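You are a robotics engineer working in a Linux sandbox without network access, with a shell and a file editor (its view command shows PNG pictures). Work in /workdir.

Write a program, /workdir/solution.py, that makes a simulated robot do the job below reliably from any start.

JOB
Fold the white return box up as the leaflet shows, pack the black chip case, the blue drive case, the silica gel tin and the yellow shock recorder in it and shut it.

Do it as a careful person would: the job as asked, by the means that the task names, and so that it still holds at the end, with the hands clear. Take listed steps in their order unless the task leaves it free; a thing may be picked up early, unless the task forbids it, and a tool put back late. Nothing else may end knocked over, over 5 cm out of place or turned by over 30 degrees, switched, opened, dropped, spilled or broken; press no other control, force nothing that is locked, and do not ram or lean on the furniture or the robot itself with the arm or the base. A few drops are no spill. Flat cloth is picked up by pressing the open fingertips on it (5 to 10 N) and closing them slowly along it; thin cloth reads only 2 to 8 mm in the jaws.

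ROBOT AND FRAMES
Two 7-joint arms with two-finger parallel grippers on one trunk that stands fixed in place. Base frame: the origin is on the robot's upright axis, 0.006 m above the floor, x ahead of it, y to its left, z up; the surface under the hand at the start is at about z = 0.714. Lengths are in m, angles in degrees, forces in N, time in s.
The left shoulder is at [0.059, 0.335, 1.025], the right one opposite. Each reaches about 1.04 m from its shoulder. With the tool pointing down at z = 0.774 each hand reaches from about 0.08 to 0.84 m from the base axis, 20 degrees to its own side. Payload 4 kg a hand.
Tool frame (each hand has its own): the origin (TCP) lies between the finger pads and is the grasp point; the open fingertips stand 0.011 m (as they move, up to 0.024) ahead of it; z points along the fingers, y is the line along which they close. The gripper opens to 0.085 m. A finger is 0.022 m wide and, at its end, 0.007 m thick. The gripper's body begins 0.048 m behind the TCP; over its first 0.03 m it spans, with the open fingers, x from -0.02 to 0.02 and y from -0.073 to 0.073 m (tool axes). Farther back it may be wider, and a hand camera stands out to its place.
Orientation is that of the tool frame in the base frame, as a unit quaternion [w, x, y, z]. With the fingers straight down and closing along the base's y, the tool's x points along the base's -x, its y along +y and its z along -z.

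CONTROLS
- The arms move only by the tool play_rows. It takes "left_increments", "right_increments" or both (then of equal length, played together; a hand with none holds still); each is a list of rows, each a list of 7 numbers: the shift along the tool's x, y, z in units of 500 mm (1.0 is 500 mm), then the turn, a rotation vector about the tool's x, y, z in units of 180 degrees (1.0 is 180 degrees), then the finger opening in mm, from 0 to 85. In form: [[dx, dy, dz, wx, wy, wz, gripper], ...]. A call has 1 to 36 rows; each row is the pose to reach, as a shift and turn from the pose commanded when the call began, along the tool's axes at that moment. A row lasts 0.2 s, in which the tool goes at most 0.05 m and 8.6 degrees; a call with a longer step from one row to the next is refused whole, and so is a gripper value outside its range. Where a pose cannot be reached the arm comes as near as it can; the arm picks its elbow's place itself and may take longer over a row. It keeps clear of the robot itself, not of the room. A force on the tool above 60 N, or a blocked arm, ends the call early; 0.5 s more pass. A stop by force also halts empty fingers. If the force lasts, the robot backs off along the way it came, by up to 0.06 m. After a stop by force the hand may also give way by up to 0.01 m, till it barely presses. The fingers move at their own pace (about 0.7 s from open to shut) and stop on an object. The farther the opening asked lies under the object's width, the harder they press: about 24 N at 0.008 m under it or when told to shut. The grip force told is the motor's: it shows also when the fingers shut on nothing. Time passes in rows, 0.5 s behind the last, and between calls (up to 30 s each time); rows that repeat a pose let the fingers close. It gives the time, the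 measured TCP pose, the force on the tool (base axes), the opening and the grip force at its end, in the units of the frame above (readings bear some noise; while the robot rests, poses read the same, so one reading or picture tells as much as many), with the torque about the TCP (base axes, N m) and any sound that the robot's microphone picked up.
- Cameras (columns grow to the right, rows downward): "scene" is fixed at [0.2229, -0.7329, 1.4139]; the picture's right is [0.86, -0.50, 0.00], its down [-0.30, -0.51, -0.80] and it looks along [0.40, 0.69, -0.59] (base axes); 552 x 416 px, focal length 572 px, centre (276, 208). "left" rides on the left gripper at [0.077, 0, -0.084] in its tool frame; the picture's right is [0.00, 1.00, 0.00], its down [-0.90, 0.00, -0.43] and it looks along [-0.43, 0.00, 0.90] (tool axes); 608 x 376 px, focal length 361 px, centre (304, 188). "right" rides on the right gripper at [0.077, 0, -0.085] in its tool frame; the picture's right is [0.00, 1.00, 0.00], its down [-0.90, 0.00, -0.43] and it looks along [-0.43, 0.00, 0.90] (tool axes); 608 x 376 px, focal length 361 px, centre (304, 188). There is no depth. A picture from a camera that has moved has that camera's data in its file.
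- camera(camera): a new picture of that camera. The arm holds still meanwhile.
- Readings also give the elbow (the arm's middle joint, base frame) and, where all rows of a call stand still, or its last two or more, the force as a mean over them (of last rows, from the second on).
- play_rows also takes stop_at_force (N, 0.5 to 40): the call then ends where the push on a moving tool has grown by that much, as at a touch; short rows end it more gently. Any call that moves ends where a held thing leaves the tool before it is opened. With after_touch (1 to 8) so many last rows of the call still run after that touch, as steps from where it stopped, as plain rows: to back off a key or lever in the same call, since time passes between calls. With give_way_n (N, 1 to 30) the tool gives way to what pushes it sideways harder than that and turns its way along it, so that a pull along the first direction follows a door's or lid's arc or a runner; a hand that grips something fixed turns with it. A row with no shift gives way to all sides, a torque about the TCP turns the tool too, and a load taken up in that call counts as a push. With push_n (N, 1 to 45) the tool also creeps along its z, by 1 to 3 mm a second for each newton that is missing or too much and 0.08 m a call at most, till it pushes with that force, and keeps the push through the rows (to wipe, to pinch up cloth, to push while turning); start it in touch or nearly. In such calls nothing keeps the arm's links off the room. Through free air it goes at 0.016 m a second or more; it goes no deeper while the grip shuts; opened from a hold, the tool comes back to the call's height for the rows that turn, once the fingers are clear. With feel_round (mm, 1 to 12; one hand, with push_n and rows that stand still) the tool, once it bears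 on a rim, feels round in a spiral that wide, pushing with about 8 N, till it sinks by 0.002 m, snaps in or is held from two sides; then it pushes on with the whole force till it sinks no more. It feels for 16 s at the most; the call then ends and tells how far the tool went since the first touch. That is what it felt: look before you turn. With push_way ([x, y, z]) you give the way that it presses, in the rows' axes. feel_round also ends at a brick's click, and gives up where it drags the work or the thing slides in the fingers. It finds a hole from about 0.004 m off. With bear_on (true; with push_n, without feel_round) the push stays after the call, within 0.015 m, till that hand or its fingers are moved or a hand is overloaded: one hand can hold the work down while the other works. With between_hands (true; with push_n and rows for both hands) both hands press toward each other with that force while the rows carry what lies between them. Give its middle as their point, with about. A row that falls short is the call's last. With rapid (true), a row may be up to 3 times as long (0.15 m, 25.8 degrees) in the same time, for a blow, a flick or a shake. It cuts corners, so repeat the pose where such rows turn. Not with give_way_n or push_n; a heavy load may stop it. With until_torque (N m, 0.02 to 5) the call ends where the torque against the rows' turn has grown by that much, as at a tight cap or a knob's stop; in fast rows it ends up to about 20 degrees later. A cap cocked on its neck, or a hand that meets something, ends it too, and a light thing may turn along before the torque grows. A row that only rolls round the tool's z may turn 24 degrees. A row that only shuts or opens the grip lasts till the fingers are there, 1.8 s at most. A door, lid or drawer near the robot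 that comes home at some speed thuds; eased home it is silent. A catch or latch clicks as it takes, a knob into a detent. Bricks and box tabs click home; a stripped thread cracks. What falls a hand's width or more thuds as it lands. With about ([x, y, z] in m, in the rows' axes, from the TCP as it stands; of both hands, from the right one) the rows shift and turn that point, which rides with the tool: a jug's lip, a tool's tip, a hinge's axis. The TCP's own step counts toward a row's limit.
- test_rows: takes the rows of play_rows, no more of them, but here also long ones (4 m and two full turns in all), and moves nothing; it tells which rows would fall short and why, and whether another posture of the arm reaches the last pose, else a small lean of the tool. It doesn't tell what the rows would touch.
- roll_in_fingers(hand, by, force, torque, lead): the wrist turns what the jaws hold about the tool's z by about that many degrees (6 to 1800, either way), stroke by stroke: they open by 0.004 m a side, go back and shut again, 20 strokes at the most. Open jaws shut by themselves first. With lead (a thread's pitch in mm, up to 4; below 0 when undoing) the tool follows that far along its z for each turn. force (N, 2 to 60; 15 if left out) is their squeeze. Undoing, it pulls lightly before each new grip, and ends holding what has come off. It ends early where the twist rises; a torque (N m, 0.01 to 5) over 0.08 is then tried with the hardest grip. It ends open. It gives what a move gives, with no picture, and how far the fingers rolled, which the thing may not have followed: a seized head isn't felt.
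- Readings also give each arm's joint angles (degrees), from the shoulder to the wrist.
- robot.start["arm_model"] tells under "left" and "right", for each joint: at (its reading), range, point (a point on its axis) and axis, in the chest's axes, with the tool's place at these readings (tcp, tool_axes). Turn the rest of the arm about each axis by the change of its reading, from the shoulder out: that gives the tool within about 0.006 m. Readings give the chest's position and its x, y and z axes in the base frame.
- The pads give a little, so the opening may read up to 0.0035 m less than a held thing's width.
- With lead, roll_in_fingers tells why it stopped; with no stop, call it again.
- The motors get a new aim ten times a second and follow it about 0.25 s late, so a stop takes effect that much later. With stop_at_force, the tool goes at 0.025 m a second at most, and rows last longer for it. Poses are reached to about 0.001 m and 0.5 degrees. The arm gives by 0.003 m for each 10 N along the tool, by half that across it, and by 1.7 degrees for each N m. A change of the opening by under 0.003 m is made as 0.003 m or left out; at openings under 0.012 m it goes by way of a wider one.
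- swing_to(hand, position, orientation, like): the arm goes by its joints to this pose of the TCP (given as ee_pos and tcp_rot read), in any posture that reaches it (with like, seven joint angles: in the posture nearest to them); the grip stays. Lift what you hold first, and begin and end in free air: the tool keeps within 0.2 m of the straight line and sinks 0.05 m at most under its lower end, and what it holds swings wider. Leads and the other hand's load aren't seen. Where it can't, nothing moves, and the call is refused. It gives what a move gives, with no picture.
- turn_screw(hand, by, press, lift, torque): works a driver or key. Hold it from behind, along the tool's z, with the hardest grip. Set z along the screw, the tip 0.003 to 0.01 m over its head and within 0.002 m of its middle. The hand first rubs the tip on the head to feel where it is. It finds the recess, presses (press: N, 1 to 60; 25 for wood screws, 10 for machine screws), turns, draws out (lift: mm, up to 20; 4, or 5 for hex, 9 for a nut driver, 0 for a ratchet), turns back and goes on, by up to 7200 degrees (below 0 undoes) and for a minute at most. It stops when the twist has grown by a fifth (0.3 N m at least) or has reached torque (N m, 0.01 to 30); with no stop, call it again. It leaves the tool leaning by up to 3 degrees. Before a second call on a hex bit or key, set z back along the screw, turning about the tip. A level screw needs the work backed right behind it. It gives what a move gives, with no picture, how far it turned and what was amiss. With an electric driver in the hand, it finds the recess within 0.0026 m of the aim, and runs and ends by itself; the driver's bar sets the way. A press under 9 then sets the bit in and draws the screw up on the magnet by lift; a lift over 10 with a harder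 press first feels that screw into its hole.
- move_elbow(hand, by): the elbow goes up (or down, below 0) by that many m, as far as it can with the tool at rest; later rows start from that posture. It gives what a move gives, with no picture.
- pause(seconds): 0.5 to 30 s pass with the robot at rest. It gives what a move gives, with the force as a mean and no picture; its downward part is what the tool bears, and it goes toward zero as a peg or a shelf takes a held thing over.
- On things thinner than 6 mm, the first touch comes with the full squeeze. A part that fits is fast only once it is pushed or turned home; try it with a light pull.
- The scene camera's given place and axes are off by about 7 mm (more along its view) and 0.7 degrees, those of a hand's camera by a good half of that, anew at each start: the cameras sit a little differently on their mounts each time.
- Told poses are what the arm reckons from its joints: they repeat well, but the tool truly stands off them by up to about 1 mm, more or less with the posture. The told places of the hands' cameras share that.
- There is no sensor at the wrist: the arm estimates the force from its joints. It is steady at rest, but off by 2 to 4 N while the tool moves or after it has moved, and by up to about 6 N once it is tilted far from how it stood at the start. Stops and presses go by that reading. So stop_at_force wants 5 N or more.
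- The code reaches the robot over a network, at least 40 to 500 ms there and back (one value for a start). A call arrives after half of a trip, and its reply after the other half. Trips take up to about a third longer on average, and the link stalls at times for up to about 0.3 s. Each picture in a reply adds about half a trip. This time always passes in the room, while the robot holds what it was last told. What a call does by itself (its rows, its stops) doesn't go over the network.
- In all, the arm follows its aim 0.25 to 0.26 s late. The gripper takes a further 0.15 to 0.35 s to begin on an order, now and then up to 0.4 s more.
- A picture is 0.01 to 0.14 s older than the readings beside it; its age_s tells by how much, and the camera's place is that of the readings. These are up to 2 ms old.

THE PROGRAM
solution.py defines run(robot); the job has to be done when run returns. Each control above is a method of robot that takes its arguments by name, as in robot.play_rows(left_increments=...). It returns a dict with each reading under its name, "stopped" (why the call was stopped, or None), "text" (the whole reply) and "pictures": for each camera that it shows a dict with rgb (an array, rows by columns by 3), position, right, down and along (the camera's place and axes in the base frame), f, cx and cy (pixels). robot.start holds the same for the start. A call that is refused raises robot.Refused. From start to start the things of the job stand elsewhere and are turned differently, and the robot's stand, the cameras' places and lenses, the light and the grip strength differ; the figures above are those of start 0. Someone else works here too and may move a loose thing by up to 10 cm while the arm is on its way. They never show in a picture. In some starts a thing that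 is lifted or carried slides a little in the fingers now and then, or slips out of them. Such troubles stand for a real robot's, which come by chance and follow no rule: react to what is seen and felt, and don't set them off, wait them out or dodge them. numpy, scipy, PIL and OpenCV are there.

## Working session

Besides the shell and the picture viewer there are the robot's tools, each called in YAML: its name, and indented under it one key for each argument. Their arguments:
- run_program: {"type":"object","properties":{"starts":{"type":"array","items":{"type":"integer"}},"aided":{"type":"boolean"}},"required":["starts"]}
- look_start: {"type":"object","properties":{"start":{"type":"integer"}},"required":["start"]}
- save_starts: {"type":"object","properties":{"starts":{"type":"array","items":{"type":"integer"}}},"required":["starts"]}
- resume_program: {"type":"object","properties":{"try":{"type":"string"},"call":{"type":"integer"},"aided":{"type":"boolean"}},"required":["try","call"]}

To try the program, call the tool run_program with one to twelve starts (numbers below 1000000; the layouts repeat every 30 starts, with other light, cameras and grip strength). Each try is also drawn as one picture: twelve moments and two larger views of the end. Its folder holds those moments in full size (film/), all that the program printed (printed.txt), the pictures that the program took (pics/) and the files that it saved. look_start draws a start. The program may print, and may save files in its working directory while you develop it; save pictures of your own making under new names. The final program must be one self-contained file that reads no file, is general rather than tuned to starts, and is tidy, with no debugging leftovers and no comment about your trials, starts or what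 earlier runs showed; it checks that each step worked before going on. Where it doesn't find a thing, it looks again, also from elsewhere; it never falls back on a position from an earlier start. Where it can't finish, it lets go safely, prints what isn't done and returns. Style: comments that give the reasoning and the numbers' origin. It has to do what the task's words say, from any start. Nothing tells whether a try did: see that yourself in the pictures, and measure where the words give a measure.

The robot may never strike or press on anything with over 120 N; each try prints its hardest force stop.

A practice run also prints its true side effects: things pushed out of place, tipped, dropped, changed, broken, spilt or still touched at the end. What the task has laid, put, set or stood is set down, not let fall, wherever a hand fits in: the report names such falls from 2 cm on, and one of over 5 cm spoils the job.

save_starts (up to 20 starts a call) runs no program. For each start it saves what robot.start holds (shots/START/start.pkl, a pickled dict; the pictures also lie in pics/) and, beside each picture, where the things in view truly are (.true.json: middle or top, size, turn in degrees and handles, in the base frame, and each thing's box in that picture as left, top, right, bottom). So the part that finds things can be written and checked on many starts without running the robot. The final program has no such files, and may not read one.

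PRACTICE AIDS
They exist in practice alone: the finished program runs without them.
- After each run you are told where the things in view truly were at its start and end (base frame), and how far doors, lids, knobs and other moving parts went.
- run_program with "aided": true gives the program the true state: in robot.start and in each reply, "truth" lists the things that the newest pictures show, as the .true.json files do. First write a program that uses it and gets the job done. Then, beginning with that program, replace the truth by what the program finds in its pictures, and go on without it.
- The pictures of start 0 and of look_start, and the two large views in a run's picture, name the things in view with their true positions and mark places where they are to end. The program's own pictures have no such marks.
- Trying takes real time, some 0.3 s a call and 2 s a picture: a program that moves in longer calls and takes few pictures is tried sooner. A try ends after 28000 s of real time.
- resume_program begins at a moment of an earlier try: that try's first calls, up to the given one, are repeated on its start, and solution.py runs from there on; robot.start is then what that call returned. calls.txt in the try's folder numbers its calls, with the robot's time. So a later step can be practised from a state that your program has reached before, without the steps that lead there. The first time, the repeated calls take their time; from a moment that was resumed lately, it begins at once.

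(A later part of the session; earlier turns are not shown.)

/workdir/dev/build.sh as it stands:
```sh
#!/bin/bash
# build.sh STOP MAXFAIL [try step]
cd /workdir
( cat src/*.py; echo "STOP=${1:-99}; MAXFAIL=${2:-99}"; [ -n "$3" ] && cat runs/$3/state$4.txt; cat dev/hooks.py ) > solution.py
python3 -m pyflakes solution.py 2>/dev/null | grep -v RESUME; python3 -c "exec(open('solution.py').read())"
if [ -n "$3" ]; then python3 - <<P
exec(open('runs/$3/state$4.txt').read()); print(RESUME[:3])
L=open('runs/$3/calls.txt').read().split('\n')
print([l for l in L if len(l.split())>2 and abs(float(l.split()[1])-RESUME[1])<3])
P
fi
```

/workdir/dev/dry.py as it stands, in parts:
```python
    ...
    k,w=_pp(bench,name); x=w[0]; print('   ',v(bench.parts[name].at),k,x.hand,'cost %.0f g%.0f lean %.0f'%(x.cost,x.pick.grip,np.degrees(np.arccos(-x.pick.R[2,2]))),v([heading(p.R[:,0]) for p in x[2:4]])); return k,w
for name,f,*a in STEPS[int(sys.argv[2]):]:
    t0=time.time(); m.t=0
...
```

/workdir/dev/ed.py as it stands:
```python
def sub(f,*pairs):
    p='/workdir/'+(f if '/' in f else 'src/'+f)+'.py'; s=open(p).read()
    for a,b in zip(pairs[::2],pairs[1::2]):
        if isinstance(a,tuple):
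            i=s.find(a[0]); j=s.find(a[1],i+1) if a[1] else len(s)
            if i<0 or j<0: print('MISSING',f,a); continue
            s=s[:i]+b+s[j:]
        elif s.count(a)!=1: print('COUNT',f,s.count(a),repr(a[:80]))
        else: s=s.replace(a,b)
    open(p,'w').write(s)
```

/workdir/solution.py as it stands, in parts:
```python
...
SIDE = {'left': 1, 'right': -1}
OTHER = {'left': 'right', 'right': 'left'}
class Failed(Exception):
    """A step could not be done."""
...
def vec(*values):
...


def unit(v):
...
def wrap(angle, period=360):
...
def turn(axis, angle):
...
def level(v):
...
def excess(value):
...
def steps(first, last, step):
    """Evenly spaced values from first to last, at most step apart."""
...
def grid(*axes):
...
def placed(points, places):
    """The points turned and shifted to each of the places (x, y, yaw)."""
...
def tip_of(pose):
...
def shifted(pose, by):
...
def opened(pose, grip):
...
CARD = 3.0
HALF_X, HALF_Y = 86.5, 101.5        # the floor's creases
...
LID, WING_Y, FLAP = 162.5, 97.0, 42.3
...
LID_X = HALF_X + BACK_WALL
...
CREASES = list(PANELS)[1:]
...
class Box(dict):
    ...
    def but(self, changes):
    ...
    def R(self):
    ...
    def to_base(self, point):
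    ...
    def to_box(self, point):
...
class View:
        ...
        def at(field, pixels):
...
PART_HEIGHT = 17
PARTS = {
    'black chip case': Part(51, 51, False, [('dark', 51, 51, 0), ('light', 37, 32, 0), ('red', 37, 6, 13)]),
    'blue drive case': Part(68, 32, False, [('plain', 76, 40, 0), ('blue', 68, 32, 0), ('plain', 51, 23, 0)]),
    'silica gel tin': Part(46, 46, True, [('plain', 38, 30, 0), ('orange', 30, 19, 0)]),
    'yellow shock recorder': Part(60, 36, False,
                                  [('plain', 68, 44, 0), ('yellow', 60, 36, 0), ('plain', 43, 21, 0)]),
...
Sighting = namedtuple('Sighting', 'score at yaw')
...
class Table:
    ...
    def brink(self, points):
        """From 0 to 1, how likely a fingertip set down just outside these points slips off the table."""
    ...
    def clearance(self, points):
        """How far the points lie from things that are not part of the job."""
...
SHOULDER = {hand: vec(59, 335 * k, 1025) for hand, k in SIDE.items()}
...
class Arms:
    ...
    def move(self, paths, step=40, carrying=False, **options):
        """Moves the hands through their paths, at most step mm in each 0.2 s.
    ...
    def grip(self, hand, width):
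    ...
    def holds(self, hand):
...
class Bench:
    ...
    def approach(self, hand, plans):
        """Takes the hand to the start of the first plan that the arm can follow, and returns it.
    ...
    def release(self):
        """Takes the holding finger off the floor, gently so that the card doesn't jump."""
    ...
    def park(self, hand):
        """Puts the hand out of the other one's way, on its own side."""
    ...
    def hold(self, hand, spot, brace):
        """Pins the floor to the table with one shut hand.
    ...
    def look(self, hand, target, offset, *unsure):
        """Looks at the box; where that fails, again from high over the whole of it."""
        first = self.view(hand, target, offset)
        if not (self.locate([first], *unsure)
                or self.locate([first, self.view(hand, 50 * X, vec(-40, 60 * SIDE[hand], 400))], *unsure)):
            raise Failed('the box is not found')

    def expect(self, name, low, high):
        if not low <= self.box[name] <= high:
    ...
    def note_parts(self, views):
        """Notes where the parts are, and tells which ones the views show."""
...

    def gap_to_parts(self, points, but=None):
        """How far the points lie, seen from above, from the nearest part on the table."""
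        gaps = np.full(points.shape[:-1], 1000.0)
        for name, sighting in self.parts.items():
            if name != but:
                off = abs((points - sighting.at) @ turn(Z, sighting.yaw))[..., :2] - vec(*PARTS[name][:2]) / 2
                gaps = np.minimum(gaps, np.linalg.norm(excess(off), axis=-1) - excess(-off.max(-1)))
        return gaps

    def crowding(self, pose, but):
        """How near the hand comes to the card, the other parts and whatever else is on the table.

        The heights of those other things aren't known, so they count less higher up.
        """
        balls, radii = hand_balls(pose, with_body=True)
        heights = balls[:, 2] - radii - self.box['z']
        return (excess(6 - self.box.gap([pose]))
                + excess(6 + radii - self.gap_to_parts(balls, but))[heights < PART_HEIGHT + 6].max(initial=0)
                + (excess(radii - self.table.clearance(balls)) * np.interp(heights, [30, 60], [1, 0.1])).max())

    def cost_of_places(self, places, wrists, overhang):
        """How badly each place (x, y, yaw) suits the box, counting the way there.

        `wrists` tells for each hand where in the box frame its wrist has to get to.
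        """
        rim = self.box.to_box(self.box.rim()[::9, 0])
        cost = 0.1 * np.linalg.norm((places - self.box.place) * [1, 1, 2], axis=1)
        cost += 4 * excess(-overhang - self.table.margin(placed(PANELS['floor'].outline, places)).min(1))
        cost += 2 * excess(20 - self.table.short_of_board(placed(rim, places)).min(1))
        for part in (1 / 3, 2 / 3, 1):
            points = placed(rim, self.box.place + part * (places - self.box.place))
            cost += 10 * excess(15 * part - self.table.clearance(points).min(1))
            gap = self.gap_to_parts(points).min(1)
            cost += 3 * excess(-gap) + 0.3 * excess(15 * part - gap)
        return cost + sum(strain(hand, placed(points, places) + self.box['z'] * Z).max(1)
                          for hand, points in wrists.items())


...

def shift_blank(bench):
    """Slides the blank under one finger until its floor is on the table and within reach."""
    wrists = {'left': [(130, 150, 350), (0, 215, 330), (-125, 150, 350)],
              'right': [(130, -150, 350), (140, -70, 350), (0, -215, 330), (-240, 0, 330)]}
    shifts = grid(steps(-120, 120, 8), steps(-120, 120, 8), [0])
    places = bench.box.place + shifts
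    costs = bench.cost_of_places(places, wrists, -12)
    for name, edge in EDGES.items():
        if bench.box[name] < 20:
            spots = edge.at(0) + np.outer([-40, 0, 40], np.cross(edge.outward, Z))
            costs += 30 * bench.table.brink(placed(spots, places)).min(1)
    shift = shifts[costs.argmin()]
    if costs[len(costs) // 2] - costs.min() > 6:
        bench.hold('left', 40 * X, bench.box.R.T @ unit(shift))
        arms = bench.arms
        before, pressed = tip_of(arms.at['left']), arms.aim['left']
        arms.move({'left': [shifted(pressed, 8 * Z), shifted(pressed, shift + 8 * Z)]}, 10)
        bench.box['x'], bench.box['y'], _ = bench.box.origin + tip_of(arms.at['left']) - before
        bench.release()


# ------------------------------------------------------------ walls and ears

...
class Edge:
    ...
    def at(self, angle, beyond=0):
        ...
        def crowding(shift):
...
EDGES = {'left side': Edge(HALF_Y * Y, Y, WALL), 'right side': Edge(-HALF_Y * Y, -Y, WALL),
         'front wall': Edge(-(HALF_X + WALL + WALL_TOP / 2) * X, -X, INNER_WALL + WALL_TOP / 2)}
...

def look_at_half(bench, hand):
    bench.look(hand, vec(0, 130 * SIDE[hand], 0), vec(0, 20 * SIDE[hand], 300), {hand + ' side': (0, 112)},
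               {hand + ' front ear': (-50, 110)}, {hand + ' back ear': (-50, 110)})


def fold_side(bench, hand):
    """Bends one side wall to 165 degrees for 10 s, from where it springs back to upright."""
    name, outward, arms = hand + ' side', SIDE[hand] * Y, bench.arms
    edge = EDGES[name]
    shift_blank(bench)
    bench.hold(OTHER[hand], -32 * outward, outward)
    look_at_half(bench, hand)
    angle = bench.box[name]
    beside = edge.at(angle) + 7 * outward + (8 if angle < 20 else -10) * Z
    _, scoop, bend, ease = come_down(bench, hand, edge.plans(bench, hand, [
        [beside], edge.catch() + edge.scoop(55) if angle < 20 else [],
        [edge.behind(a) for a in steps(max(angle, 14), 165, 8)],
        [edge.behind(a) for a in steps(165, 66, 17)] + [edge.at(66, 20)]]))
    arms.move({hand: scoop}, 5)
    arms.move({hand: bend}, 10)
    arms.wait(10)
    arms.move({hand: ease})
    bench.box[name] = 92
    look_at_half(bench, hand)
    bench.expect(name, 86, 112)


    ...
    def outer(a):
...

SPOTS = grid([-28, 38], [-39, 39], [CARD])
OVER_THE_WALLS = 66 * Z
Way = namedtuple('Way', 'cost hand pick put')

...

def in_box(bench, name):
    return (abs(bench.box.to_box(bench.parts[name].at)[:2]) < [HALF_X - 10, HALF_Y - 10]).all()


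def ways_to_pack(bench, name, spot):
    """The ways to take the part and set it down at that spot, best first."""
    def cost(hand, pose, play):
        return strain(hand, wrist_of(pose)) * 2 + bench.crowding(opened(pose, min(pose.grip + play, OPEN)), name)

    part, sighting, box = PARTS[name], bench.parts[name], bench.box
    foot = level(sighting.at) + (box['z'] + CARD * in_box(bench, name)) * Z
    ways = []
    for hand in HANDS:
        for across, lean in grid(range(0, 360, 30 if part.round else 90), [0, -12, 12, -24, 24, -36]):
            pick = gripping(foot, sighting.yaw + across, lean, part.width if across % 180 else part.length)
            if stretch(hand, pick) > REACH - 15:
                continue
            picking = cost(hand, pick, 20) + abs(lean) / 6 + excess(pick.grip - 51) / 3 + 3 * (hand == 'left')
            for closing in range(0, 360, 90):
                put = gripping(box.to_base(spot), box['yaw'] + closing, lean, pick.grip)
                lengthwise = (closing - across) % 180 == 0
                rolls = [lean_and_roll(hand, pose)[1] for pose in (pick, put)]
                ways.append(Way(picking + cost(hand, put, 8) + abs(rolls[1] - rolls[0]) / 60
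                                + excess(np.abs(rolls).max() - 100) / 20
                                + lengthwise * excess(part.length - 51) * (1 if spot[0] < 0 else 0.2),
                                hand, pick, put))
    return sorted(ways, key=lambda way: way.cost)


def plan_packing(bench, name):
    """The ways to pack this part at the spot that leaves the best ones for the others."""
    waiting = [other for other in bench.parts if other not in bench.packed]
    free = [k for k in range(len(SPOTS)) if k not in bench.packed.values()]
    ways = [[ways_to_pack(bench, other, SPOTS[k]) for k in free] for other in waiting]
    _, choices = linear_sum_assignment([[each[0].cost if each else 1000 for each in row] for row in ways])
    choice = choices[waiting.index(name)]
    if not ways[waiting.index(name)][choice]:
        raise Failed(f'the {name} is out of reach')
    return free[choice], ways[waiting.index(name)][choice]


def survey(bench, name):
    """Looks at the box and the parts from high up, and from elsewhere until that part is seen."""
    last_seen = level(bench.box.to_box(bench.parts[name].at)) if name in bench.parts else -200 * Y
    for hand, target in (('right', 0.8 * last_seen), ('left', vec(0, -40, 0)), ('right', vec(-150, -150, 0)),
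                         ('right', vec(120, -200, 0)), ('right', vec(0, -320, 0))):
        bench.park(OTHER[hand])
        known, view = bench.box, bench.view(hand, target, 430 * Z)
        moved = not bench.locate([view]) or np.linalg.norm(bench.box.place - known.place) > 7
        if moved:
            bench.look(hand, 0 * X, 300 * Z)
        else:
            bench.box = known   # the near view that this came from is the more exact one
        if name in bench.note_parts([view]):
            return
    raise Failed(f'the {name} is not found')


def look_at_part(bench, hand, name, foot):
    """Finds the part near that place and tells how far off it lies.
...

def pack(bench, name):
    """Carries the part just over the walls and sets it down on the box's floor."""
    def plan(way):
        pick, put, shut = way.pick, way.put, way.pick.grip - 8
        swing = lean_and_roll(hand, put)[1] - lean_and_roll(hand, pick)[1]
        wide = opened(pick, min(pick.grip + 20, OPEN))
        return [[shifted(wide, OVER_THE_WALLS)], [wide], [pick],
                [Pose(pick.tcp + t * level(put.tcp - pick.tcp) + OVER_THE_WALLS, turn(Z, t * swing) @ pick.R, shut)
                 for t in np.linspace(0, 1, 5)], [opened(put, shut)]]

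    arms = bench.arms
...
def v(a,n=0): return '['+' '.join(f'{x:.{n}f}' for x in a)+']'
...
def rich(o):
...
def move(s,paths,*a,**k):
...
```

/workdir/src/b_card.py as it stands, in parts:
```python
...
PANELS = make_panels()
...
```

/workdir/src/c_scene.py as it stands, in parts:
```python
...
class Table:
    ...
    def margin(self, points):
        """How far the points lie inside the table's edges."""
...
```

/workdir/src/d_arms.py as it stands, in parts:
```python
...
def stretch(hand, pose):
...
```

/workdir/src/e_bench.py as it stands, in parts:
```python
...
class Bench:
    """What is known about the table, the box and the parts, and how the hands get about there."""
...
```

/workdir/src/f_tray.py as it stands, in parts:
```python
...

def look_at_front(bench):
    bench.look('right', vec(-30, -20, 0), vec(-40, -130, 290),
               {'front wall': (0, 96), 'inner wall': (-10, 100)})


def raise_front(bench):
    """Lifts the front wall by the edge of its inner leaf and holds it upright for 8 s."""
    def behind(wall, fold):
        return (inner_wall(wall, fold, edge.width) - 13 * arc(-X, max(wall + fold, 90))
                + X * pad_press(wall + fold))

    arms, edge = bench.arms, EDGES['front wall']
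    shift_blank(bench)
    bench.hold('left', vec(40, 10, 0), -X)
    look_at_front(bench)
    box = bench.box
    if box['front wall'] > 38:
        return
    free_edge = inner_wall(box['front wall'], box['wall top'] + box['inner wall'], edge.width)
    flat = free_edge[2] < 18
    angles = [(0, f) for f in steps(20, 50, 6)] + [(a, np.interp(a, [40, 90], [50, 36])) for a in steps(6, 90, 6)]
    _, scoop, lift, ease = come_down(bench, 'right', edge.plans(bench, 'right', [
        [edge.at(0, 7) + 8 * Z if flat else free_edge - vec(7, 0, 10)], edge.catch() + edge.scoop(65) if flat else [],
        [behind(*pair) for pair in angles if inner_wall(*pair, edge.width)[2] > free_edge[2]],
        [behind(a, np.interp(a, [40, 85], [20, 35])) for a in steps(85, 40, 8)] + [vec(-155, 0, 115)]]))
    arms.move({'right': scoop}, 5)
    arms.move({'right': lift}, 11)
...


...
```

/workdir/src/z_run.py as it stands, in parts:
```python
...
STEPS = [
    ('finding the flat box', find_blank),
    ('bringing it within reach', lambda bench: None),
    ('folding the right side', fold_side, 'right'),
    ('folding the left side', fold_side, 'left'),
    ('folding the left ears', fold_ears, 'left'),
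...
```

```bash
cd /workdir; cp -r src tmp/src_066; cat > tmp/e1.py <<'E'
exec(open('/workdir/dev/ed.py').read())
sub('e_bench',
('    def gap_to_parts(', '    def crowding('), '''    def on_card(self, name):
        """Whether the part lies on the box's floor or its flat lid, and so goes where the box goes."""
        x, y, _ = self.box.to_box(self.parts[name].at)
        return -HALF_X < x < LID_X + LID and abs(y) < WING_Y

    def gap_to_parts(self, points, names=PARTS):
        """How far the points lie, seen from above, from the nearest of these parts."""
        gaps = np.full(points.shape[:-1], 1000.0)
        for name, sighting in self.parts.items():
            if name in names:
                off = abs((points - sighting.at) @ turn(Z, sighting.yaw))[..., :2] - vec(*PARTS[name][:2]) / 2
                gaps = np.minimum(gaps, np.linalg.norm(excess(off), axis=-1) - excess(-off.max(-1)))
        return gaps

''',
'''        heights = balls[:, 2] - radii - self.box['z']
''','''        heights, gaps = balls[:, 2] - radii - self.box['z'], self.gap_to_parts(balls, set(PARTS) - {but})
''',
'excess(6 + radii - self.gap_to_parts(balls, but))','excess(6 + radii - gaps)',
('        for part in (1 / 3, 2 / 3, 1):','        return cost + sum('),'''        for share in (1 / 3, 2 / 3, 1):
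            points = placed(rim, self.box.place + share * (places - self.box.place))
            cost += 10 * excess(15 * share - self.table.clearance(points).min(1))
''',
'''            raise Failed('the box is not found')
''','''            raise Failed('the box is not found')
        return first
''')
sub('f_tray',
('def shift_blank(','# ------------------------------------------------------------ walls'),'''def plan_shift(bench):
    """The shift that puts the floor on the table and within reach, and the parts that lie in its way.

    A part is in the way if the blank would push it, or leave less than 18 mm for a fingertip.
    """
    wrists = {'left': [(130, 150, 350), (0, 215, 330), (-125, 150, 350)],
              'right': [(130, -150, 350), (140, -70, 350), (0, -215, 330), (-240, 0, 330)]}
    shifts = grid(steps(-144, 144, 8), steps(-144, 144, 8), [0])
    places = bench.box.place + shifts
    costs = bench.cost_of_places(places, wrists, -12) + 6 * shifts.any(1)
    for name, edge in EDGES.items():
        if bench.box[name] < 20:
            spots = edge.at(0) + np.outer([-40, 0, 40], np.cross(edge.outward, Z))
            costs += 30 * bench.table.brink(placed(spots, places)).min(1)
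    rim = bench.box.but(dict.fromkeys(CREASES, 0)).rim()[::6, 0]
    in_way = {name: np.any([bench.gap_to_parts(rim + share * shifts[:, None], [name]).min(1) < 18 * share
                            for share in steps(0.2, 1, 0.2)], 0)
              for name in bench.parts if not bench.on_card(name)}
    best = np.argmin(costs + 12 * sum(in_way.values()))
    return shifts[best], [name for name, blocked in in_way.items() if blocked[best]]


def shift_blank(bench):
    """Where the blank lies badly, clears its way and slides it under one finger."""
    shift, in_way = plan_shift(bench)
    for _ in PARTS:
        if in_way:
            set_aside(bench, in_way[0])
            shift, in_way = plan_shift(bench)
    if in_way:
        raise Failed(f'the {in_way[0]} is in the way')
    if shift.any():
        bench.hold('left', 40 * X, bench.box.R.T @ unit(shift))
        arms = bench.arms
        before, pressed = tip_of(arms.at['left']), arms.aim['left']
        arms.move({'left': [shifted(pressed, 8 * Z), shifted(pressed, shift + 8 * Z)]}, 10)
        slid = level(tip_of(arms.at['left']) - before)
        bench.parts.update({name: sighting._replace(at=sighting.at + slid)
                            for name, sighting in bench.parts.items() if bench.on_card(name)})
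        bench.box['x'], bench.box['y'], _ = bench.box.origin + slid
        bench.release()


''',
('def look_at_half(','def fold_side'),'''def look_at_half(bench, hand):
    view = bench.look(hand, vec(0, 130 * SIDE[hand], 0), vec(0, 20 * SIDE[hand], 300), {hand + ' side': (0, 112)},
                      {hand + ' front ear': (-50, 110)}, {hand + ' back ear': (-50, 110)})
    bench.note_parts([view])


''')
sub('g_pack',
'''SPOTS = grid([-28, 38], [-39, 39], [CARD])
''','''SPOTS = grid([-28, 38], [-39, 39], [CARD])
SPOTS_ON_LID = grid([182, 260], [-46, 46], [CARD])
''',
('def in_box(','def ways_to_pack'),'',
'def ways_to_pack(','def ways_to_carry(',
"CARD * in_box(bench, name)","CARD * bench.on_card(name)",
('def plan_packing(','def survey'),'''def choose_spot(bench, name):
    """The number of the spot for this part that leaves the best ones for the others."""
    waiting = [other for other in bench.parts if other not in bench.packed]
    free = [k for k in range(len(SPOTS)) if k not in bench.packed.values()]
    costs = [[min((way.cost for way in ways_to_carry(bench, other, SPOTS[k])), default=1000) for k in free]
             for other in waiting]
    return free[linear_sum_assignment(costs)[1][waiting.index(name)]]


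''',
"Way = namedtuple('Way', 'cost hand pick put')","Way = namedtuple('Way', 'cost hand pick put spot')",
'''                                hand, pick, put))
    return sorted(ways, key=lambda way: way.cost)
''','''                                hand, pick, put, spot))
    return ways
''',
'set it down at that spot, best first."""','set it down at that spot."""',
'''def pack(bench, name):
    """Carries the part just over the walls and sets it down on the box's floor."""
''','''def carry(bench, name, spots):
    """Carries the part just over the walls and sets it down at the handiest of the spots."""
''',
('    arms = bench.arms\n    survey(bench, name)',None),'''    arms, planned = bench.arms, bench.parts[name]
    ways = sorted((way for spot in spots for way in ways_to_carry(bench, name, spot)), key=lambda way: way.cost)
    if not ways:
        raise Failed(f'the {name} is out of reach')
    hand, spot = ways[0].hand, ways[0].spot
    bench.park(OTHER[hand])
    _, (wide,), (pick,), across, down = bench.approach(
        hand, [plan(way) for way in ways if way.hand == hand and way.spot is spot][:20])
    off = look_at_part(bench, hand, name, planned.at - PART_HEIGHT * Z)
    turned = not PARTS[name].round and abs(wrap(bench.parts[name].yaw - planned.yaw, 180)) > 10
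    if np.linalg.norm(off) > 10 or turned:
        raise Failed(f'the {name} has been moved')
    arms.move({hand: [shifted(wide, off + 25 * Z), shifted(wide, off)]}, 14)
    arms.grip(hand, across[0].grip)
    if not -5 < arms.at[hand].grip - pick.grip < 4:
        raise Failed(f'the {name} is not in the jaws')
    try:
        arms.move({hand: across}, 30, carrying=True)
        arms.move({hand: [shifted(down[0], 12 * Z), shifted(down[0], 6 * Z)] + down}, 20, carrying=True)
    except Failed:
        if arms.holds(hand):
            up = shifted(arms.aim[hand], (across[0].tcp - arms.aim[hand].tcp) * Z)
            arms.move({hand: [up, across[0], opened(pick, across[0].grip)]}, 12)
        raise
    arms.grip(hand, pick.grip + 8)
    arms.move({hand: [shifted(arms.aim[hand], 90 * Z)]}, 25)
    if np.linalg.norm(look_at_part(bench, hand, name, bench.box.to_base(spot))) > 10:
        raise Failed(f'the {name} is not in its place')


def set_aside(bench, name):
    """Puts the part on the flat lid, the one place that is always free."""
    bench.release()
    survey(bench, name)
    if not bench.on_card(name):
        carry(bench, name, SPOTS_ON_LID[bench.gap_to_parts(bench.box.to_base(SPOTS_ON_LID)) > 37])


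def pack(bench, name):
    survey(bench, name)
    spot = choose_spot(bench, name)
    carry(bench, name, [SPOTS[spot]])
    bench.packed[name] = spot


''')
E
python tmp/e1.py; dev/build.sh 99 3
cat > tmp/q4.py <<'E'
import sys,os,glob
os.chdir('/workdir'); exec(open('solution.py').read())
for s in range(30):
    f=sorted(glob.glob(f'runs/*_start{s}/state2.txt'))[-1]; exec(open(f).read())
    b=rich(pickle.loads(zlib.decompress(base64.b64decode(RESUME[3]))))
    t0=time.time(); sh,w=plan_shift(b); t1=time.time()-t0
    rim=b.box.rim()[::3,0]
    o=''
    for n in w:
        ways=sorted((x for spot in SPOTS_ON_LID[b.gap_to_parts(b.box.to_base(SPOTS_ON_LID))>37] for x in ways_to_carry(b,n,spot)),key=lambda x:x.cost); x=ways[0]
        o+=f' | {n[:5]} {x.hand} cost {x.cost:.0f} {v(x.spot[:2])} lean {np.degrees(np.arccos(-x.pick.R[2,2])):.0f}'
        b.parts[n]=Sighting(1,b.box.to_base(x.spot),b.box['yaw'])
    wr={'left': [(130, 150, 350), (0, 215, 330), (-125, 150, 350)],'right': [(130, -150, 350), (140, -70, 350), (0, -215, 330), (-240, 0, 330)]}
    print(s,v(b.box.place),'shift',v(sh[:2]),'reach',v([np.linalg.norm(b.box.to_base(p)+sh-SHOULDER[h],axis=1).max() for h,p in wr.items()]),'gap %.0f'%b.gap_to_parts(rim+sh,[n for n in PARTS if n not in w]).min(),'%.1fs'%t1,o)
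E
python tmp/q4.py
```

```text
0 [490 117 20] shift [-8 -16] reach [496 715] gap 17 1.2s  | blue  left cost 4 [182 -46] lean 0 | silic left cost 3 [260 46] lean 0
1 [485 99 14] shift [-8 32] reach [512 718] gap 27 1.1s 
2 [454 94 -18] shift [0 8] reach [581 606] gap 18 1.1s 
3 [450 243 -10] shift [0 8] reach [548 716] gap 33 1.1s 
4 [531 104 -5] shift [-16 16] reach [604 699] gap 51 1.1s 
5 [499 42 55] shift [-32 -24] reach [397 712] gap 29 1.2s 
6 [567 94 -9] shift [-24 8] reach [646 705] gap 18 1.1s 
7 [472 -26 2] shift [0 0] reach [577 608] gap 24 0.9s 
8 [538 -32 5] shift [-8 0] reach [625 664] gap 22 0.9s 
9 [556 113 -2] shift [-40 24] reach [596 715] gap 19 1.1s 
10 [543 109 -11] shift [-40 48] reach [605 694] gap 19 1.1s 
11 [575 104 26] shift [-96 -24] reach [477 711] gap 22 1.1s  | blue  left cost 5 [182 46] lean 0
12 [549 94 40] shift [-64 -40] reach [438 719] gap 25 1.2s  | black left cost 3 [182 46] lean 0
13 [503 -3 61] shift [-24 8] reach [434 724] gap 73 1.2s 
14 [389 92 -10] shift [72 0] reach [571 626] gap 19 1.1s  | silic right cost 0 [182 -46] lean 0
15 [622 98 66] shift [-144 -112] reach [465 719] gap 42 1.2s 
16 [498 75 21] shift [-32 16] reach [482 698] gap 34 1.1s 
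17 [469 128 12] shift [0 0] reach [510 704] gap 32 1.1s 
18 [418 102 11] shift [40 0] reach [504 680] gap 20 1.1s 
19 [563 110 25] shift [-80 -16] reach [483 720] gap 41 1.1s 
20 [565 116 39] shift [-16 -136] reach [525 742] gap 1000 1.1s  | black left cost 5 [182 -46] lean 12 | blue  left cost 7 [182 46] lean 24 | silic left cost 6 [260 46] lean 12 | yello left cost 30 [260 -46] lean 36
21 [452 122 25] shift [0 -24] reach [451 698] gap 19 1.1s  | blue  left cost 4 [182 -46] lean 0
22 [401 241 24] shift [40 -96] reach [442 717] gap 1000 1.1s  | black left cost 3 [182 -46] lean 0 | blue  left cost 5 [260 -46] lean 0 | silic left cost 3 [182 46] lean 0 | yello left cost 3 [260 46] lean 0
23 [450 92 2] shift [32 16] reach [555 680] gap 31 1.2s 
24 [544 74 67] shift [-120 -56] reach [415 693] gap 72 1.2s 
25 [471 92 25] shift [-8 8] reach [461 708] gap 47 1.2s 
26 [408 82 17] shift [48 0] reach [484 678] gap 20 1.1s 
27 [543 144 33] shift [-96 -72] reach [423 692] gap 21 1.1s  | black left cost 3 [182 -46] lean 0 | blue  left cost 5 [182 46] lean 0
28 [505 147 15] shift [-40 -40] reach [497 696] gap 25 1.1s  | black left cost 3 [182 -46] lean 0 | blue  left cost 4 [260 46] lean 0
29 [486 40 66] shift [-48 -40] reach [436 692] gap 51 1.2s  | silic right cost 2 [182 46] lean 12
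```

```bash
cd /workdir; cat > tmp/e1.py <<'E'
exec(open('/workdir/dev/ed.py').read())
sub('e_bench',
('    def on_card(', '    def gap_to_parts('), '''    def lies_on(self, name, panel):
        """Whether the part lies on that panel, which is flat on the table."""
        outline, at = PANELS[panel].outline, level(self.box.to_box(self.parts[name].at))
        return ((outline.min(0) <= at) & (at <= outline.max(0))).all()

''')
sub('f_tray',
"if not bench.on_card(name)}","if not bench.lies_on(name, 'lid')}",
"if bench.on_card(name)})","if bench.lies_on(name, 'lid')})",
"    rim = bench.box.but(dict.fromkeys(CREASES, 0)).rim()[::6, 0]\n","""    card = np.concatenate([bench.box.but(dict.fromkeys(CREASES, 0)).rim()[::6, 0],
                           bench.box.to_base(grid([-30, 30], [-35, 35], [0]))])
""",
"gap_to_parts(rim + share","gap_to_parts(card + share",
"costs + 12 * sum","costs + 25 * sum",
"'right': [(130, -150, 350), (140, -70, 350),","'right': [(120, -165, 350), (125, -90, 350),")
sub('g_pack',
"    foot = level(sighting.at) + (box['z'] + CARD * bench.on_card(name)) * Z\n","""    on_card = bench.lies_on(name, 'floor') or bench.lies_on(name, 'lid')
    foot = level(sighting.at) + (box['z'] + CARD * on_card) * Z
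""",
"if not bench.on_card(name):","if not bench.lies_on(name, 'lid'):")
E
python tmp/e1.py; dev/build.sh 99 3; python tmp/q4.py; grep -h -B1 -A0 "RBE=1[4-7]" runs/06[56]*/log.txt | grep -o "L\[[^]]*\]c[-0-9]* .*RBE=1[4-7]." | sort | uniq -c
```

```text
0 [490 117 20] shift [0 24] reach [502 745] gap 19 1.2s 
1 [485 99 14] shift [-8 32] reach [512 718] gap 27 1.2s 
2 [454 94 -18] shift [0 8] reach [581 606] gap 18 1.2s 
3 [450 243 -10] shift [8 8] reach [556 722] gap 35 1.2s 
4 [531 104 -5] shift [0 16] reach [620 712] gap 50 1.2s 
5 [499 42 55] shift [-32 -24] reach [397 712] gap 29 1.2s 
6 [567 94 -9] shift [0 0] reach [671 722] gap 19 1.2s 
7 [472 -26 2] shift [0 0] reach [577 608] gap 24 0.9s 
8 [538 -32 5] shift [-8 0] reach [625 664] gap 22 0.9s 
9 [556 113 -2] shift [-40 24] reach [596 715] gap 19 1.1s 
10 [543 109 -11] shift [-16 32] reach [630 705] gap 18 1.1s 
11 [575 104 26] shift [-96 -24] reach [477 711] gap 22 1.1s  | blue  left cost 5 [182 46] lean 0
12 [549 94 40] shift [-64 -16] reach [434 733] gap 23 1.2s 
13 [503 -3 61] shift [-24 8] reach [434 724] gap 73 1.2s 
14 [389 92 -10] shift [72 0] reach [571 626] gap 19 1.2s  | silic right cost 0 [182 -46] lean 0
15 [622 98 66] shift [-144 -112] reach [465 719] gap 42 1.2s 
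16 [498 75 21] shift [-24 24] reach [489 709] gap 38 1.2s 
17 [469 128 12] shift [0 0] reach [510 704] gap 32 1.1s 
18 [418 102 11] shift [40 0] reach [504 680] gap 20 1.2s 
19 [563 110 25] shift [-80 -16] reach [483 720] gap 41 1.2s 
20 [565 116 39] shift [-16 -136] reach [525 742] gap 1000 1.1s  | black left cost 5 [182 -46] lean 12 | blue  left cost 7 [182 46] lean 24 | silic left cost 6 [260 46] lean 12 | yello left cost 30 [260 -46] lean 36
21 [452 122 25] shift [0 0] reach [449 713] gap 20 1.2s 
22 [401 241 24] shift [8 -8] reach [420 756] gap 19 1.2s 
23 [450 92 2] shift [32 16] reach [555 680] gap 31 1.1s 
24 [544 74 67] shift [-120 -56] reach [415 693] gap 72 1.1s 
25 [471 92 25] shift [-8 8] reach [461 708] gap 47 1.1s 
26 [408 82 17] shift [48 0] reach [484 678] gap 20 1.2s 
27 [543 144 33] shift [-80 -64] reach [438 709] gap 19 1.1s  | black left cost 3 [182 -46] lean 0 | blue  left cost 5 [182 46] lean 0
28 [505 147 15] shift [-24 32] reach [511 753] gap 19 1.2s 
29 [486 40 66] shift [-48 -40] reach [436 692] gap 51 1.1s  | silic right cost 2 [182 46] lean 12
      1 L[-6 -10]c-1 RBE=166
      1 L[-6 -10]c-1 RFE=96 RS=89 RBE=166
      4 L[1 -3]c-0 RBE=162
      2 L[1 -3]c-0 RBE=163
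      1 L[1 -3]c-0 RBE=164
      1 L[1 -3]c-0 RS=84 RBE=163
      1 L[1 -3]c0 RBE=160
      1 L[1 -3]c0 RBE=161
      2 L[1 -3]c0 RBE=162
      1 L[1 -3]c0 RBE=163
      1 L[1 -3]c0 RBE=164
      1 L[1 -3]c0 RS=84 RFE=98 RBE=162
```

```bash
cd /workdir; cat > tmp/e1.py <<'E'
exec(open('/workdir/dev/ed.py').read())
sub('f_tray',"costs + 25 * sum","costs + 15 * sum","set_aside(bench, in_way[0])","set_aside(bench, *in_way)")
sub('g_pack',
'''SPOTS = grid([-28, 38], [-39, 39], [CARD])
SPOTS_ON_LID = grid([182, 260], [-46, 46], [CARD])
''','''SPOTS = [(x, y, CARD) for x in (-28, 38) for y in (-39, 39)]
SPOTS_ON_LID = [(x, y, CARD) for x in (182, 260) for y in (-46, 46)]
''',
"'cost hand pick put spot'","'cost hand pick put'",
'''                                hand, pick, put, spot))
    return ways
''','''                                hand, pick, put))
    return sorted(ways, key=lambda way: way.cost)
''',
'set it down at that spot."""','set it down at that spot, best first."""',
('def choose_spot(','def survey'),'''def choose_spot(bench, name, others, spots):
    """The one of the spots for this part that leaves the best ones for the others."""
    if not spots:
        raise Failed(f'there is no room for the {name}')
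    costs = [[min((way.cost for way in ways_to_carry(bench, part, spot)), default=1000) for spot in spots]
             for part in [name, *others][:len(spots)]]
    return spots[linear_sum_assignment(costs)[1][0]]


''',
'''def carry(bench, name, spots):
    """Carries the part just over the walls and sets it down at the handiest of the spots."""
''','''def carry(bench, name, spot):
    """Carries the part just over the walls and sets it down at that spot on the card."""
''',
('    arms, planned = bench.arms','    off = look_at'),'''    arms, planned, ways = bench.arms, bench.parts[name], ways_to_carry(bench, name, spot)
    if not ways:
        raise Failed(f'the {name} is out of reach')
    hand = ways[0].hand
    bench.park(OTHER[hand])
    _, (wide,), (pick,), across, down = bench.approach(hand, [plan(way) for way in ways[:20] if way.hand == hand])
''',
('def set_aside(',None),'''def set_aside(bench, name, *others):
    """Puts the part on the flat lid, where it is out of the way wherever the blank goes."""
    bench.release()
    survey(bench, name)
    if not bench.lies_on(name, 'lid'):
        free = [spot for spot in SPOTS_ON_LID if bench.gap_to_parts(bench.box.to_base(spot)) > 37]
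        carry(bench, name, choose_spot(bench, name, others, free))


def pack(bench, name):
    survey(bench, name)
    others = [other for other in bench.parts if other != name and other not in bench.packed]
    spot = choose_spot(bench, name, others, [spot for spot in SPOTS if spot not in bench.packed.values()])
    carry(bench, name, spot)
    bench.packed[name] = spot


''')
sub('tmp/q4',"        ways=sorted((x for spot in SPOTS_ON_LID[b.gap_to_parts(b.box.to_base(SPOTS_ON_LID))>37] for x in ways_to_carry(b,n,spot)),key=lambda x:x.cost); x=ways[0]",
"        spot=choose_spot(b,n,w[w.index(n)+1:],[q for q in SPOTS_ON_LID if b.gap_to_parts(b.box.to_base(q))>37]); x=ways_to_carry(b,n,spot)[0]","v(x.spot[:2])","v(spot[:2])","to_base(x.spot)","to_base(spot)")
E
python tmp/e1.py; dev/build.sh 99 3; python tmp/q4.py | grep -E "\||7[3-9].\]"
```

```text
0 [490 117 20] shift [0 24] reach [502 745] gap 19 1.2s 
11 [575 104 26] shift [-96 -24] reach [477 711] gap 22 1.1s  | blue  left cost 5 [182 46] lean 0
12 [549 94 40] shift [-64 -16] reach [434 733] gap 23 1.1s 
14 [389 92 -10] shift [72 0] reach [571 626] gap 19 1.1s  | silic right cost 0 [182 -46] lean 0
20 [565 116 39] shift [-16 -136] reach [525 742] gap 1000 1.2s  | black left cost 5 [182 -46] lean 12 | blue  left cost 7 [260 -46] lean 24 | silic left cost 5 [260 46] lean 12 | yello right cost 8 [182 46] lean 36
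22 [401 241 24] shift [40 -96] reach [442 717] gap 1000 1.1s  | black left cost 3 [182 46] lean 0 | blue  left cost 5 [260 -46] lean 0 | silic left cost 3 [182 -46] lean 0 | yello left cost 3 [260 46] lean 0
27 [543 144 33] shift [-80 -64] reach [438 709] gap 19 1.1s  | black left cost 3 [182 -46] lean 0 | blue  left cost 5 [182 46] lean 0
28 [505 147 15] shift [-32 0] reach [502 726] gap 18 1.2s  | black left cost 3 [182 -46] lean 0
29 [486 40 66] shift [-48 -40] reach [436 692] gap 51 1.0s  | silic right cost 2 [182 46] lean 12
```

```bash
cd /workdir; cat > tmp/e1.py <<'E'
exec(open('/workdir/dev/ed.py').read())
sub('f_tray',('def look_at_front(','def raise_front'),'''def look_at_front(bench):
    view = bench.look('right', vec(-30, -20, 0), vec(-40, -130, 290),
                      {'front wall': (0, 96), 'inner wall': (-10, 100)})
    bench.note_parts([view])


''')
E
python tmp/e1.py; dev/build.sh 99 3; python dev/dry.py 066_start20 2 2>&1 | tail -3; sed -i '/^_pp=plan_packing/,/^    k,w=_pp/d' dev/dry.py; python dev/dry.py 066_start20 2 | tail -14; grep -n -B12 -A6 "FAILED" runs/066_start19/log.txt | cut -c1-200 | head -70
```

```text
    _pp=plan_packing
        ^^^^^^^^^^^^
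NameError: name 'plan_packing' is not defined
folding the right side cpu 10.2 sim 174 [549 -20 39]
folding the left side cpu 0.3 sim 45 [549 -20 39]
folding the left ears cpu 0.1 sim 38 [549 -20 39]
folding the right ears cpu 0.2 sim 50 [549 -20 39]
raising the front wall cpu 0.3 sim 55 [549 -20 39]
locking the front wall cpu 0.0 sim 5 [549 -20 39]
packing the black chip case cpu 3.1 sim 22 [549 -20 39]
packing the blue drive case cpu 2.0 sim 25 [549 -20 39]
packing the silica gel tin cpu 1.5 sim 31 [549 -20 39]
packing the yellow shock recorder cpu 0.4 sim 29 [549 -20 39]
raising the back wall and the lid cpu 0.7 sim 48 [549 -20 27]
FAILED the right arm cannot get there [30, 1697, 848]
folding the wings and the flap cpu 0.5 sim 18 [549 -20 21]
shutting the lid cpu 0.1 sim 53 [549 -20 21]
112-  LOOK True sup 0.90 err [-1.1 0.2 -0.0 -0.2] FW 0/0 4.5s
113-  334s r[-185 -0 12] F[-1 0 1] g30 L[-10 0]c90 
114-  343s r[-185 0 14] F[-1 0 0] g30 L[-10 -0]c90 x=498 y=67 IW=12 
115-  346s r[-170 0 0] F[-15 -1 5] g32 L[-9 0]c90 WT=-3 IW=4 
116-  348s l[44 9 7] F[-0 1 4] g0.0 L[-2 25]c-90 r[-168 0 11] F[-0 -0 -0] g30 L[-9 0]c90 x=500 WT=1 IW=13  stopped in row 3 (right hand): the held thing left the tool; the commanded pose is now the me
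117-  350s l[45 9 7] F[11 2 37] g0.0 L[-2 25]c-90 
118-  355s r[-49 1 93] F[-2 0 4] g30 L[-10 -0]c90 FW=70 WT=15 IW=48 
119-  364s 
120-  366s r[-141 0 118] F[-1 0 -2] g30 L[-10 0]c90 FW=39 WT=1 IW=26 
121-  370s r[-54 -128 172] F[0 0 2] g85 L[-5 -49]c99 
122-  370s pic15 right 
123-  LOOK True sup 0.90 err [-0.3 0.0 -0.0 -0.1] IW 23/26 FW 38/39 WT 6/1! 4.5s
124:FAILED raise_front the front wall stands at 38 degrees
125-  378s l[36 9 7] F[1 1 4] g0.0 L[-2 25]c-90 r[-61 -127 172] F[-0 0 2] g85 L[-5 -49]c99 
126-  380s l[34 35 60] F[1 0 0] g0.0 L[-2 25]c-90 
127-  384s l[44 260 217] F[1 -1 -1] g0.0 L[9 18]c-117 
128-  388s r[-186 -193 230] F[0 -0 1] g85 L[-9 -18]c63 
129-== 6 raising the front wall t=387.7
130-  390s r[-186 -193 230] F[1 -0 0] g85 L[-9 -18]c63 
--
273-== 13 folding the wings and the flap t=728.6
274-  736s r[-84 -67 36] F[-0 1 1] g9.6 L[0 -20]c90 
275-  738s l[33 130 253] F[1 -0 -1] g85 L[-11 43]c-104 
276-  738s pic34 left 
277-  LOOK True sup 0.95 err [-0.1 -0.1 -0.8 0.3] BW 45/40! 0.9s
278-  743s l[194 191 127] F[-0 -1 1] g70 L[0 25]c-90 LID=10 
279-  745s l[194 133 128] F[1 -0 1] g70 L[-0 25]c-90 
280-  748s l[95 129 179] F[0 0 -1] g14 L[-0 25]c-90 LID=16 
281-  750s l[103 128 178] F[-1 -1 -0] g2.9 L[0 25]c-90 LW=0 
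282-  752s l[103 129 178] F[-1 -2 -0] g2.9 L[-0 25]c-90 
283-  754s r[-84 -67 37] F[-1 -0 2] g26 L[0 -20]c90 
284-  755s r[-84 -89 93] F[-0 0 0] g26 L[0 -20]c90 
285:FAILED bend_wings_and_flap the right arm cannot get there
286-  756s l[104 128 178] F[-1 -1 -0] g2.9 L[-0 25]c-89 r[-83 -88 93] F[-1 1 0] g26 L[0 -20]c91 
287-  758s l[104 128 178] F[-1 -2 -0] g23 L[-0 25]c-89 
288-  760s l[103 154 233] F[-0 -2 -1] g23 L[-0 25]c-89 
289-  762s r[-83 -109 150] F[-0 0 0] g26 L[0 -20]c90 LID=10 
290-  765s l[46 259 218] F[1 -1 0] g23 L[9 18]c-117 BW=38 
291-  768s r[-183 -189 218] F[-0 -0 0] g26 L[-9 -18]c63 
```

```bash
cd /workdir; sed -n '130,150p;255,272p;291,304p' runs/066_start19/log.txt | cut -c1-170; grep -h "LOOK.*FW" runs/06[56]*/log.txt | grep -o "FW [1-9][0-9/]*" | tr '\n' ' '
```

```text
  390s r[-186 -193 230] F[1 -0 0] g85 L[-9 -18]c63 
  395s l[40 10 19] F[2 -0 0] g0.0 L[-0 24]c-90 
  396s l[41 10 7] F[-2 3 14] g0.0 L[-0 24]c-90 
  398s l[41 10 7] F[4 5 30] g0.0 L[-1 24]c-91 
  400s l[41 10 7] F[8 1 33] g0.0 L[-2 25]c-91 
  401s l[41 10 7] F[8 1 36] g0.0 L[-2 25]c-91 
  404s r[-54 -127 170] F[-1 1 2] g85 L[-5 -49]c100 
  404s pic16 right 
  LOOK True sup 0.85 err [-0.7 -0.2 -0.1 -0.2] FW 30/39! WT 6/1! 4.4s
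  413s r[-143 0 71] F[0 1 -0] g30 L[-10 -0]c90 y=65 
  417s r[-50 0 90] F[-3 0 -0] g30 L[-10 0]c90 FW=90 WT=5 IW=32 
  426s 
  428s r[-141 1 117] F[-0 1 -0] g30 L[-10 0]c90 FW=51 WT=1 IW=26 
  432s r[-54 -127 171] F[-1 1 4] g85 L[-5 -49]c99 
  432s pic17 right 
  LOOK True sup 0.84 err [-1.3 -0.1 -0.1 -0.3] IW 25/26 FW 49/51 WT 7/1! 4.4s
== 7 locking the front wall t=432.1
    test right: row 6, 7, 8, 9, 10, 11, 12, 13, 14, 15, 16, 17, 18, 19, 20, 21, 22, 23, 24, 25, 26, 27, 28, 2 [-30 73 -76 86 22 58 89]
  441s r[-174 -46 113] F[-0 -1 2] g0.0 L[-0 -30]c90 x=498 
  449s r[-55 -45 33] F[2 1 7] g0.0 L[-0 -30]c90 LFE=90 FW=87 WT=72 IW=74 RFE=90 
  451s l[41 11 15] F[1 -0 -0] g0.0 L[-2 25]c-91 x=496 
  682s r[-84 -92 103] F[0 1 1] g36 L[-0 -20]c90 
  684s r[-83 -68 37] F[-0 -1 2] g36 L[0 -20]c90 
  686s r[-83 -68 36] F[-1 -1 2] g9.6 L[0 -20]c90 
  691s r[-83 -68 36] F[-1 -1 2] g9.6 L[0 -20]c90 
  694s l[32 131 253] F[0 -0 1] g85 L[-11 43]c-104 
  694s pic32 left 
  LOOK True sup 0.97 err [0.9 -0.2 -0.1 0.2] BW 0/0 1.0s
  700s l[224 167 11] F[2 -1 1] g0.0 L[-0 30]c-90 
  702s r[-91 -68 36] F[-1 0 1] g9.6 L[-9 -20]c93 x=495 tilt=9 IW=90 
  704s l[226 131 12] F[0 0 0] g0.0 L[0 30]c-90 x=497 
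  706s l[225 123 26] F[-1 2 -1] g0.0 L[-0 30]c-90 r[-82 -68 36] F[-5 -2 10] g9.9 L[-1 -20]c89 x=503 yaw=25 tilt=1 LW=5 LID=9 
  710s l[43 113 155] F[3 -0 1] g0.0 L[-0 30]c-90 x=497 y=69 yaw=28 LW=3 LID=26 
  721s 
  724s l[169 206 147] F[-1 -2 -1] g0.0 L[0 30]c-90 BW=40 
  725s r[-84 -67 36] F[-0 0 1] g9.6 L[0 -20]c90 y=67 
  729s l[32 132 252] F[-0 -0 0] g85 L[-11 43]c-104 
  729s pic33 left 
  LOOK True sup 0.96 err [0.8 -0.0 -1.1 0.4] BW 42/40 1.0s
  768s r[-183 -189 218] F[-0 -0 0] g26 L[-9 -18]c63 
== 13 folding the wings and the flap t=767.9
  770s l[46 259 218] F[-0 -1 0] g23 L[9 18]c-117 
  774s r[-18 -60 180] F[-1 0 2] g85 L[-5 -29]c94 
  774s pic35 right 
  LOOK True sup 0.87 err [0.5 0.1 -0.1 0.1] BW 41/38 LID 12/10 0.9s
  778s r[-84 -93 103] F[-0 1 1] g36 L[-0 -20]c90 
  780s r[-84 -68 37] F[-0 1 3] g36 L[-0 -20]c90 
  782s r[-84 -68 36] F[-1 0 2] g9.6 L[-0 -20]c90 
  788s r[-90 -59 36] F[0 -1 0] g9.6 L[-2 -20]c84 yaw=22 WT=89 
  791s l[32 131 252] F[0 -1 -0] g85 L[-11 43]c-104 
  791s pic36 left 
  LOOK True sup 0.83 err [0.5 -0.1 -0.1 0.5] BW 41/38 LW 2/1 1.4s
  797s l[195 191 123] F[-1 -1 0] g70 L[0 25]c-87 IW=92 
FW 41/49 FW 48/48 FW 52/52 FW 48/46 FW 53/51 FW 47/51 FW 44/49 FW 40/48 FW 44/50 FW 41/45 FW 45/47 FW 40/49 FW 39/46 FW 47/51 FW 41/47 FW 45/45 FW 38/39 FW 30/39 FW 49/51 FW 5/ FW 45/44 FW 39/41 
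```

```bash
cd /workdir; cat > dev/dryall.py <<'E'
import sys,glob
src=open('/workdir/dev/dry.py').read()
head=src[:src.index('for name,f,*a in STEPS')]
for s in (sys.argv[1:] or range(30)):
    import os; os.chdir('/workdir')
    f=sorted(glob.glob(f'runs/*_start{s}/state2.txt'))[-1].split('/')[1]
    G={}; sys.argv=['',f,'2']; exec(head,G)
    exec('''
o=''; M={}
_ap=Bench.approach
def ap(s,hand,plans):
    plans=list(plans)
    if len(plans)==1:
        d=[stretch(hand,p) for p in sum(plans[0],[])]; M[hand]=max(M.get(hand,0),max(d)); M['min']=min(M.get('min',999),min(d))
    return _ap(s,hand,plans)
Bench.approach=ap
for k,(name,f,*a) in enumerate(STEPS):
    if k<2 or 8<=k<=11: continue
    try: f(b,*a)
    except Failed as e: o+=f' FAILED {k} {e}'
    if k in(2,7,12,13): o+=' '+v(b.box.place)
o+=' margin %.0f clear %.0f '%(b.table.margin(b.box.to_base(PANELS['floor'].outline)).min(),b.table.clearance(b.box.to_base(PANELS['floor'].outline)).min())+str({k:round(x) for k,x in M.items()})
''',G)
    print(s,G['o'],flush=True)
E
python dev/dryall.py $(seq 0 14) > tmp/a.txt & python dev/dryall.py $(seq 15 29) > tmp/b.txt; wait; cat tmp/a.txt tmp/b.txt
```

```text
0  [490 141 20] [490 141 20] [490 141 20] [490 141 20] margin 57 clear 185 {'left': 597, 'min': 351, 'right': 712}
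1  [477 131 14] [477 131 14] [477 131 14] [477 131 14] margin 88 clear 171 {'left': 604, 'min': 360, 'right': 704}
2  [454 102 -18] [454 102 -18] [454 102 6] [454 102 6] margin 61 clear 176 {'left': 600, 'min': 359, 'right': 670}
3  [458 251 -10] [458 251 -10] [458 251 8] [443 176 20] margin 96 clear 153 {'left': 555, 'min': 310, 'right': 714}
4  [531 120 -5] [531 120 -5] [531 120 7] [516 105 7] margin 38 clear 220 {'left': 644, 'min': 408, 'right': 710}
5  [467 18 55] [467 18 55] [467 18 25] [467 18 25] margin 28 clear 208 {'left': 610, 'min': 323, 'right': 665}
6  [567 94 -9] [567 94 -9] [567 94 9] [537 79 9] margin 81 clear 167 {'left': 676, 'min': 436, 'right': 709}
7  [472 -26 2] [472 -26 2] [472 -26 8] [472 -26 8] margin 79 clear 177 {'left': 659, 'min': 339, 'right': 591}
8  [530 -32 5] [530 -32 5] [530 -32 5] [530 -32 5] margin 96 clear 106 {'left': 712, 'min': 379, 'right': 633}
9  [516 137 -2] [516 137 -2] [516 137 4] [501 122 10] margin 36 clear 214 {'left': 626, 'min': 388, 'right': 711}
10  [527 141 -11] [527 141 -11] [527 141 7] [512 111 13] margin 32 clear 198 {'left': 636, 'min': 394, 'right': 710}
11  [479 80 26] [479 80 26] [479 80 26] [479 80 26] margin 15 clear 162 {'left': 596, 'min': 332, 'right': 695}
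12  [485 78 40] [485 78 40] [485 78 22] [485 78 22] margin 38 clear 206 {'left': 604, 'min': 352, 'right': 680}
13  [479 5 61] [479 5 61] [479 5 25] [479 5 25] margin 11 clear 231 {'left': 620, 'min': 328, 'right': 675}
14  [461 92 -10] [461 92 -10] [461 92 8] [461 92 8] margin 65 clear 212 {'left': 607, 'min': 365, 'right': 667}
15  [478 -14 66] [478 -14 66] [478 -14 24] [478 -14 24] margin -13 clear 232 {'left': 638, 'min': 319, 'right': 669}
16  [474 99 21] [474 99 21] [474 99 21] [474 99 21] margin 23 clear 244 {'left': 601, 'min': 349, 'right': 674}
17  [469 128 12] [469 128 12] [469 128 12] [469 128 12] margin 34 clear 244 {'left': 597, 'min': 355, 'right': 696}
18  [458 102 11] [458 102 11] [458 102 11] [458 102 11] margin 52 clear 205 {'left': 597, 'min': 353, 'right': 670}
19  [483 94 25] [483 94 25] [483 94 25] [483 94 25] margin 15 clear 236 {'left': 595, 'min': 342, 'right': 697}
20  [549 -20 39] [549 -20 39] [549 -20 27] FAILED 13 the right arm cannot get there [549 -20 21] margin -7 clear 118 {'left': 690, 'min': 370, 'right': 723}
21  [452 122 25] [452 122 25] [452 122 25] [452 122 25] margin 33 clear 212 {'left': 569, 'min': 315, 'right': 683}
22  [441 145 24] FAILED 4 the left arm cannot get there [441 145 24] [441 145 24] [441 145 24] margin 53 clear 77 {'left': 550, 'min': 299, 'right': 684}
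23  [482 108 2] [482 108 2] [482 108 8] [482 108 8] margin 30 clear 245 {'left': 614, 'min': 376, 'right': 689}
24  [424 18 67] [424 18 67] [424 18 25] [439 18 25] margin 1 clear 213 {'left': 590, 'min': 293, 'right': 640}
25  [463 100 25] [463 100 25] [463 100 25] [463 100 25] margin 30 clear 244 {'left': 576, 'min': 321, 'right': 682}
26  [456 82 17] [456 82 17] [456 82 17] [456 82 17] margin 46 clear 198 {'left': 592, 'min': 341, 'right': 650}
27  [463 80 33] [463 80 33] [463 80 27] [463 80 27] margin 31 clear 114 {'left': 585, 'min': 309, 'right': 689}
28  [473 147 15] [473 147 15] [473 147 15] [473 147 15] margin 56 clear 174 {'left': 591, 'min': 348, 'right': 711}
29  [438 -0 66] [438 -0 66] [438 -0 24] [438 -0 24] margin 7 clear 220 {'left': 595, 'min': 296, 'right': 632}
```

```bash
cd /workdir; python dev/dry.py 067_start22 2 | grep FAILED; sed -n "$(python dev/dry.py 067_start22 2 | grep FAILED | grep -o '[0-9]*, [0-9]*\]' | cut -d, -f1)p" solution.py; cat runs/06[56]*/joints.txt | awk '{print $5, $2, $3}' | sort -n | head -5; cat runs/06[56]*/joints.txt | awk '{print $5, $2, $3}' | sort -n | tail -5
```

```text
FAILED the left arm cannot get there [30, 1215, 1188, 1129, 848]
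    plan = bench.approach(hand, plans)
240 3 left
241 3 left
247 4 left
256 14 left
258 4 left
714 13 left
714 2 right
715 10 right
716 10 right
716 10 right
```

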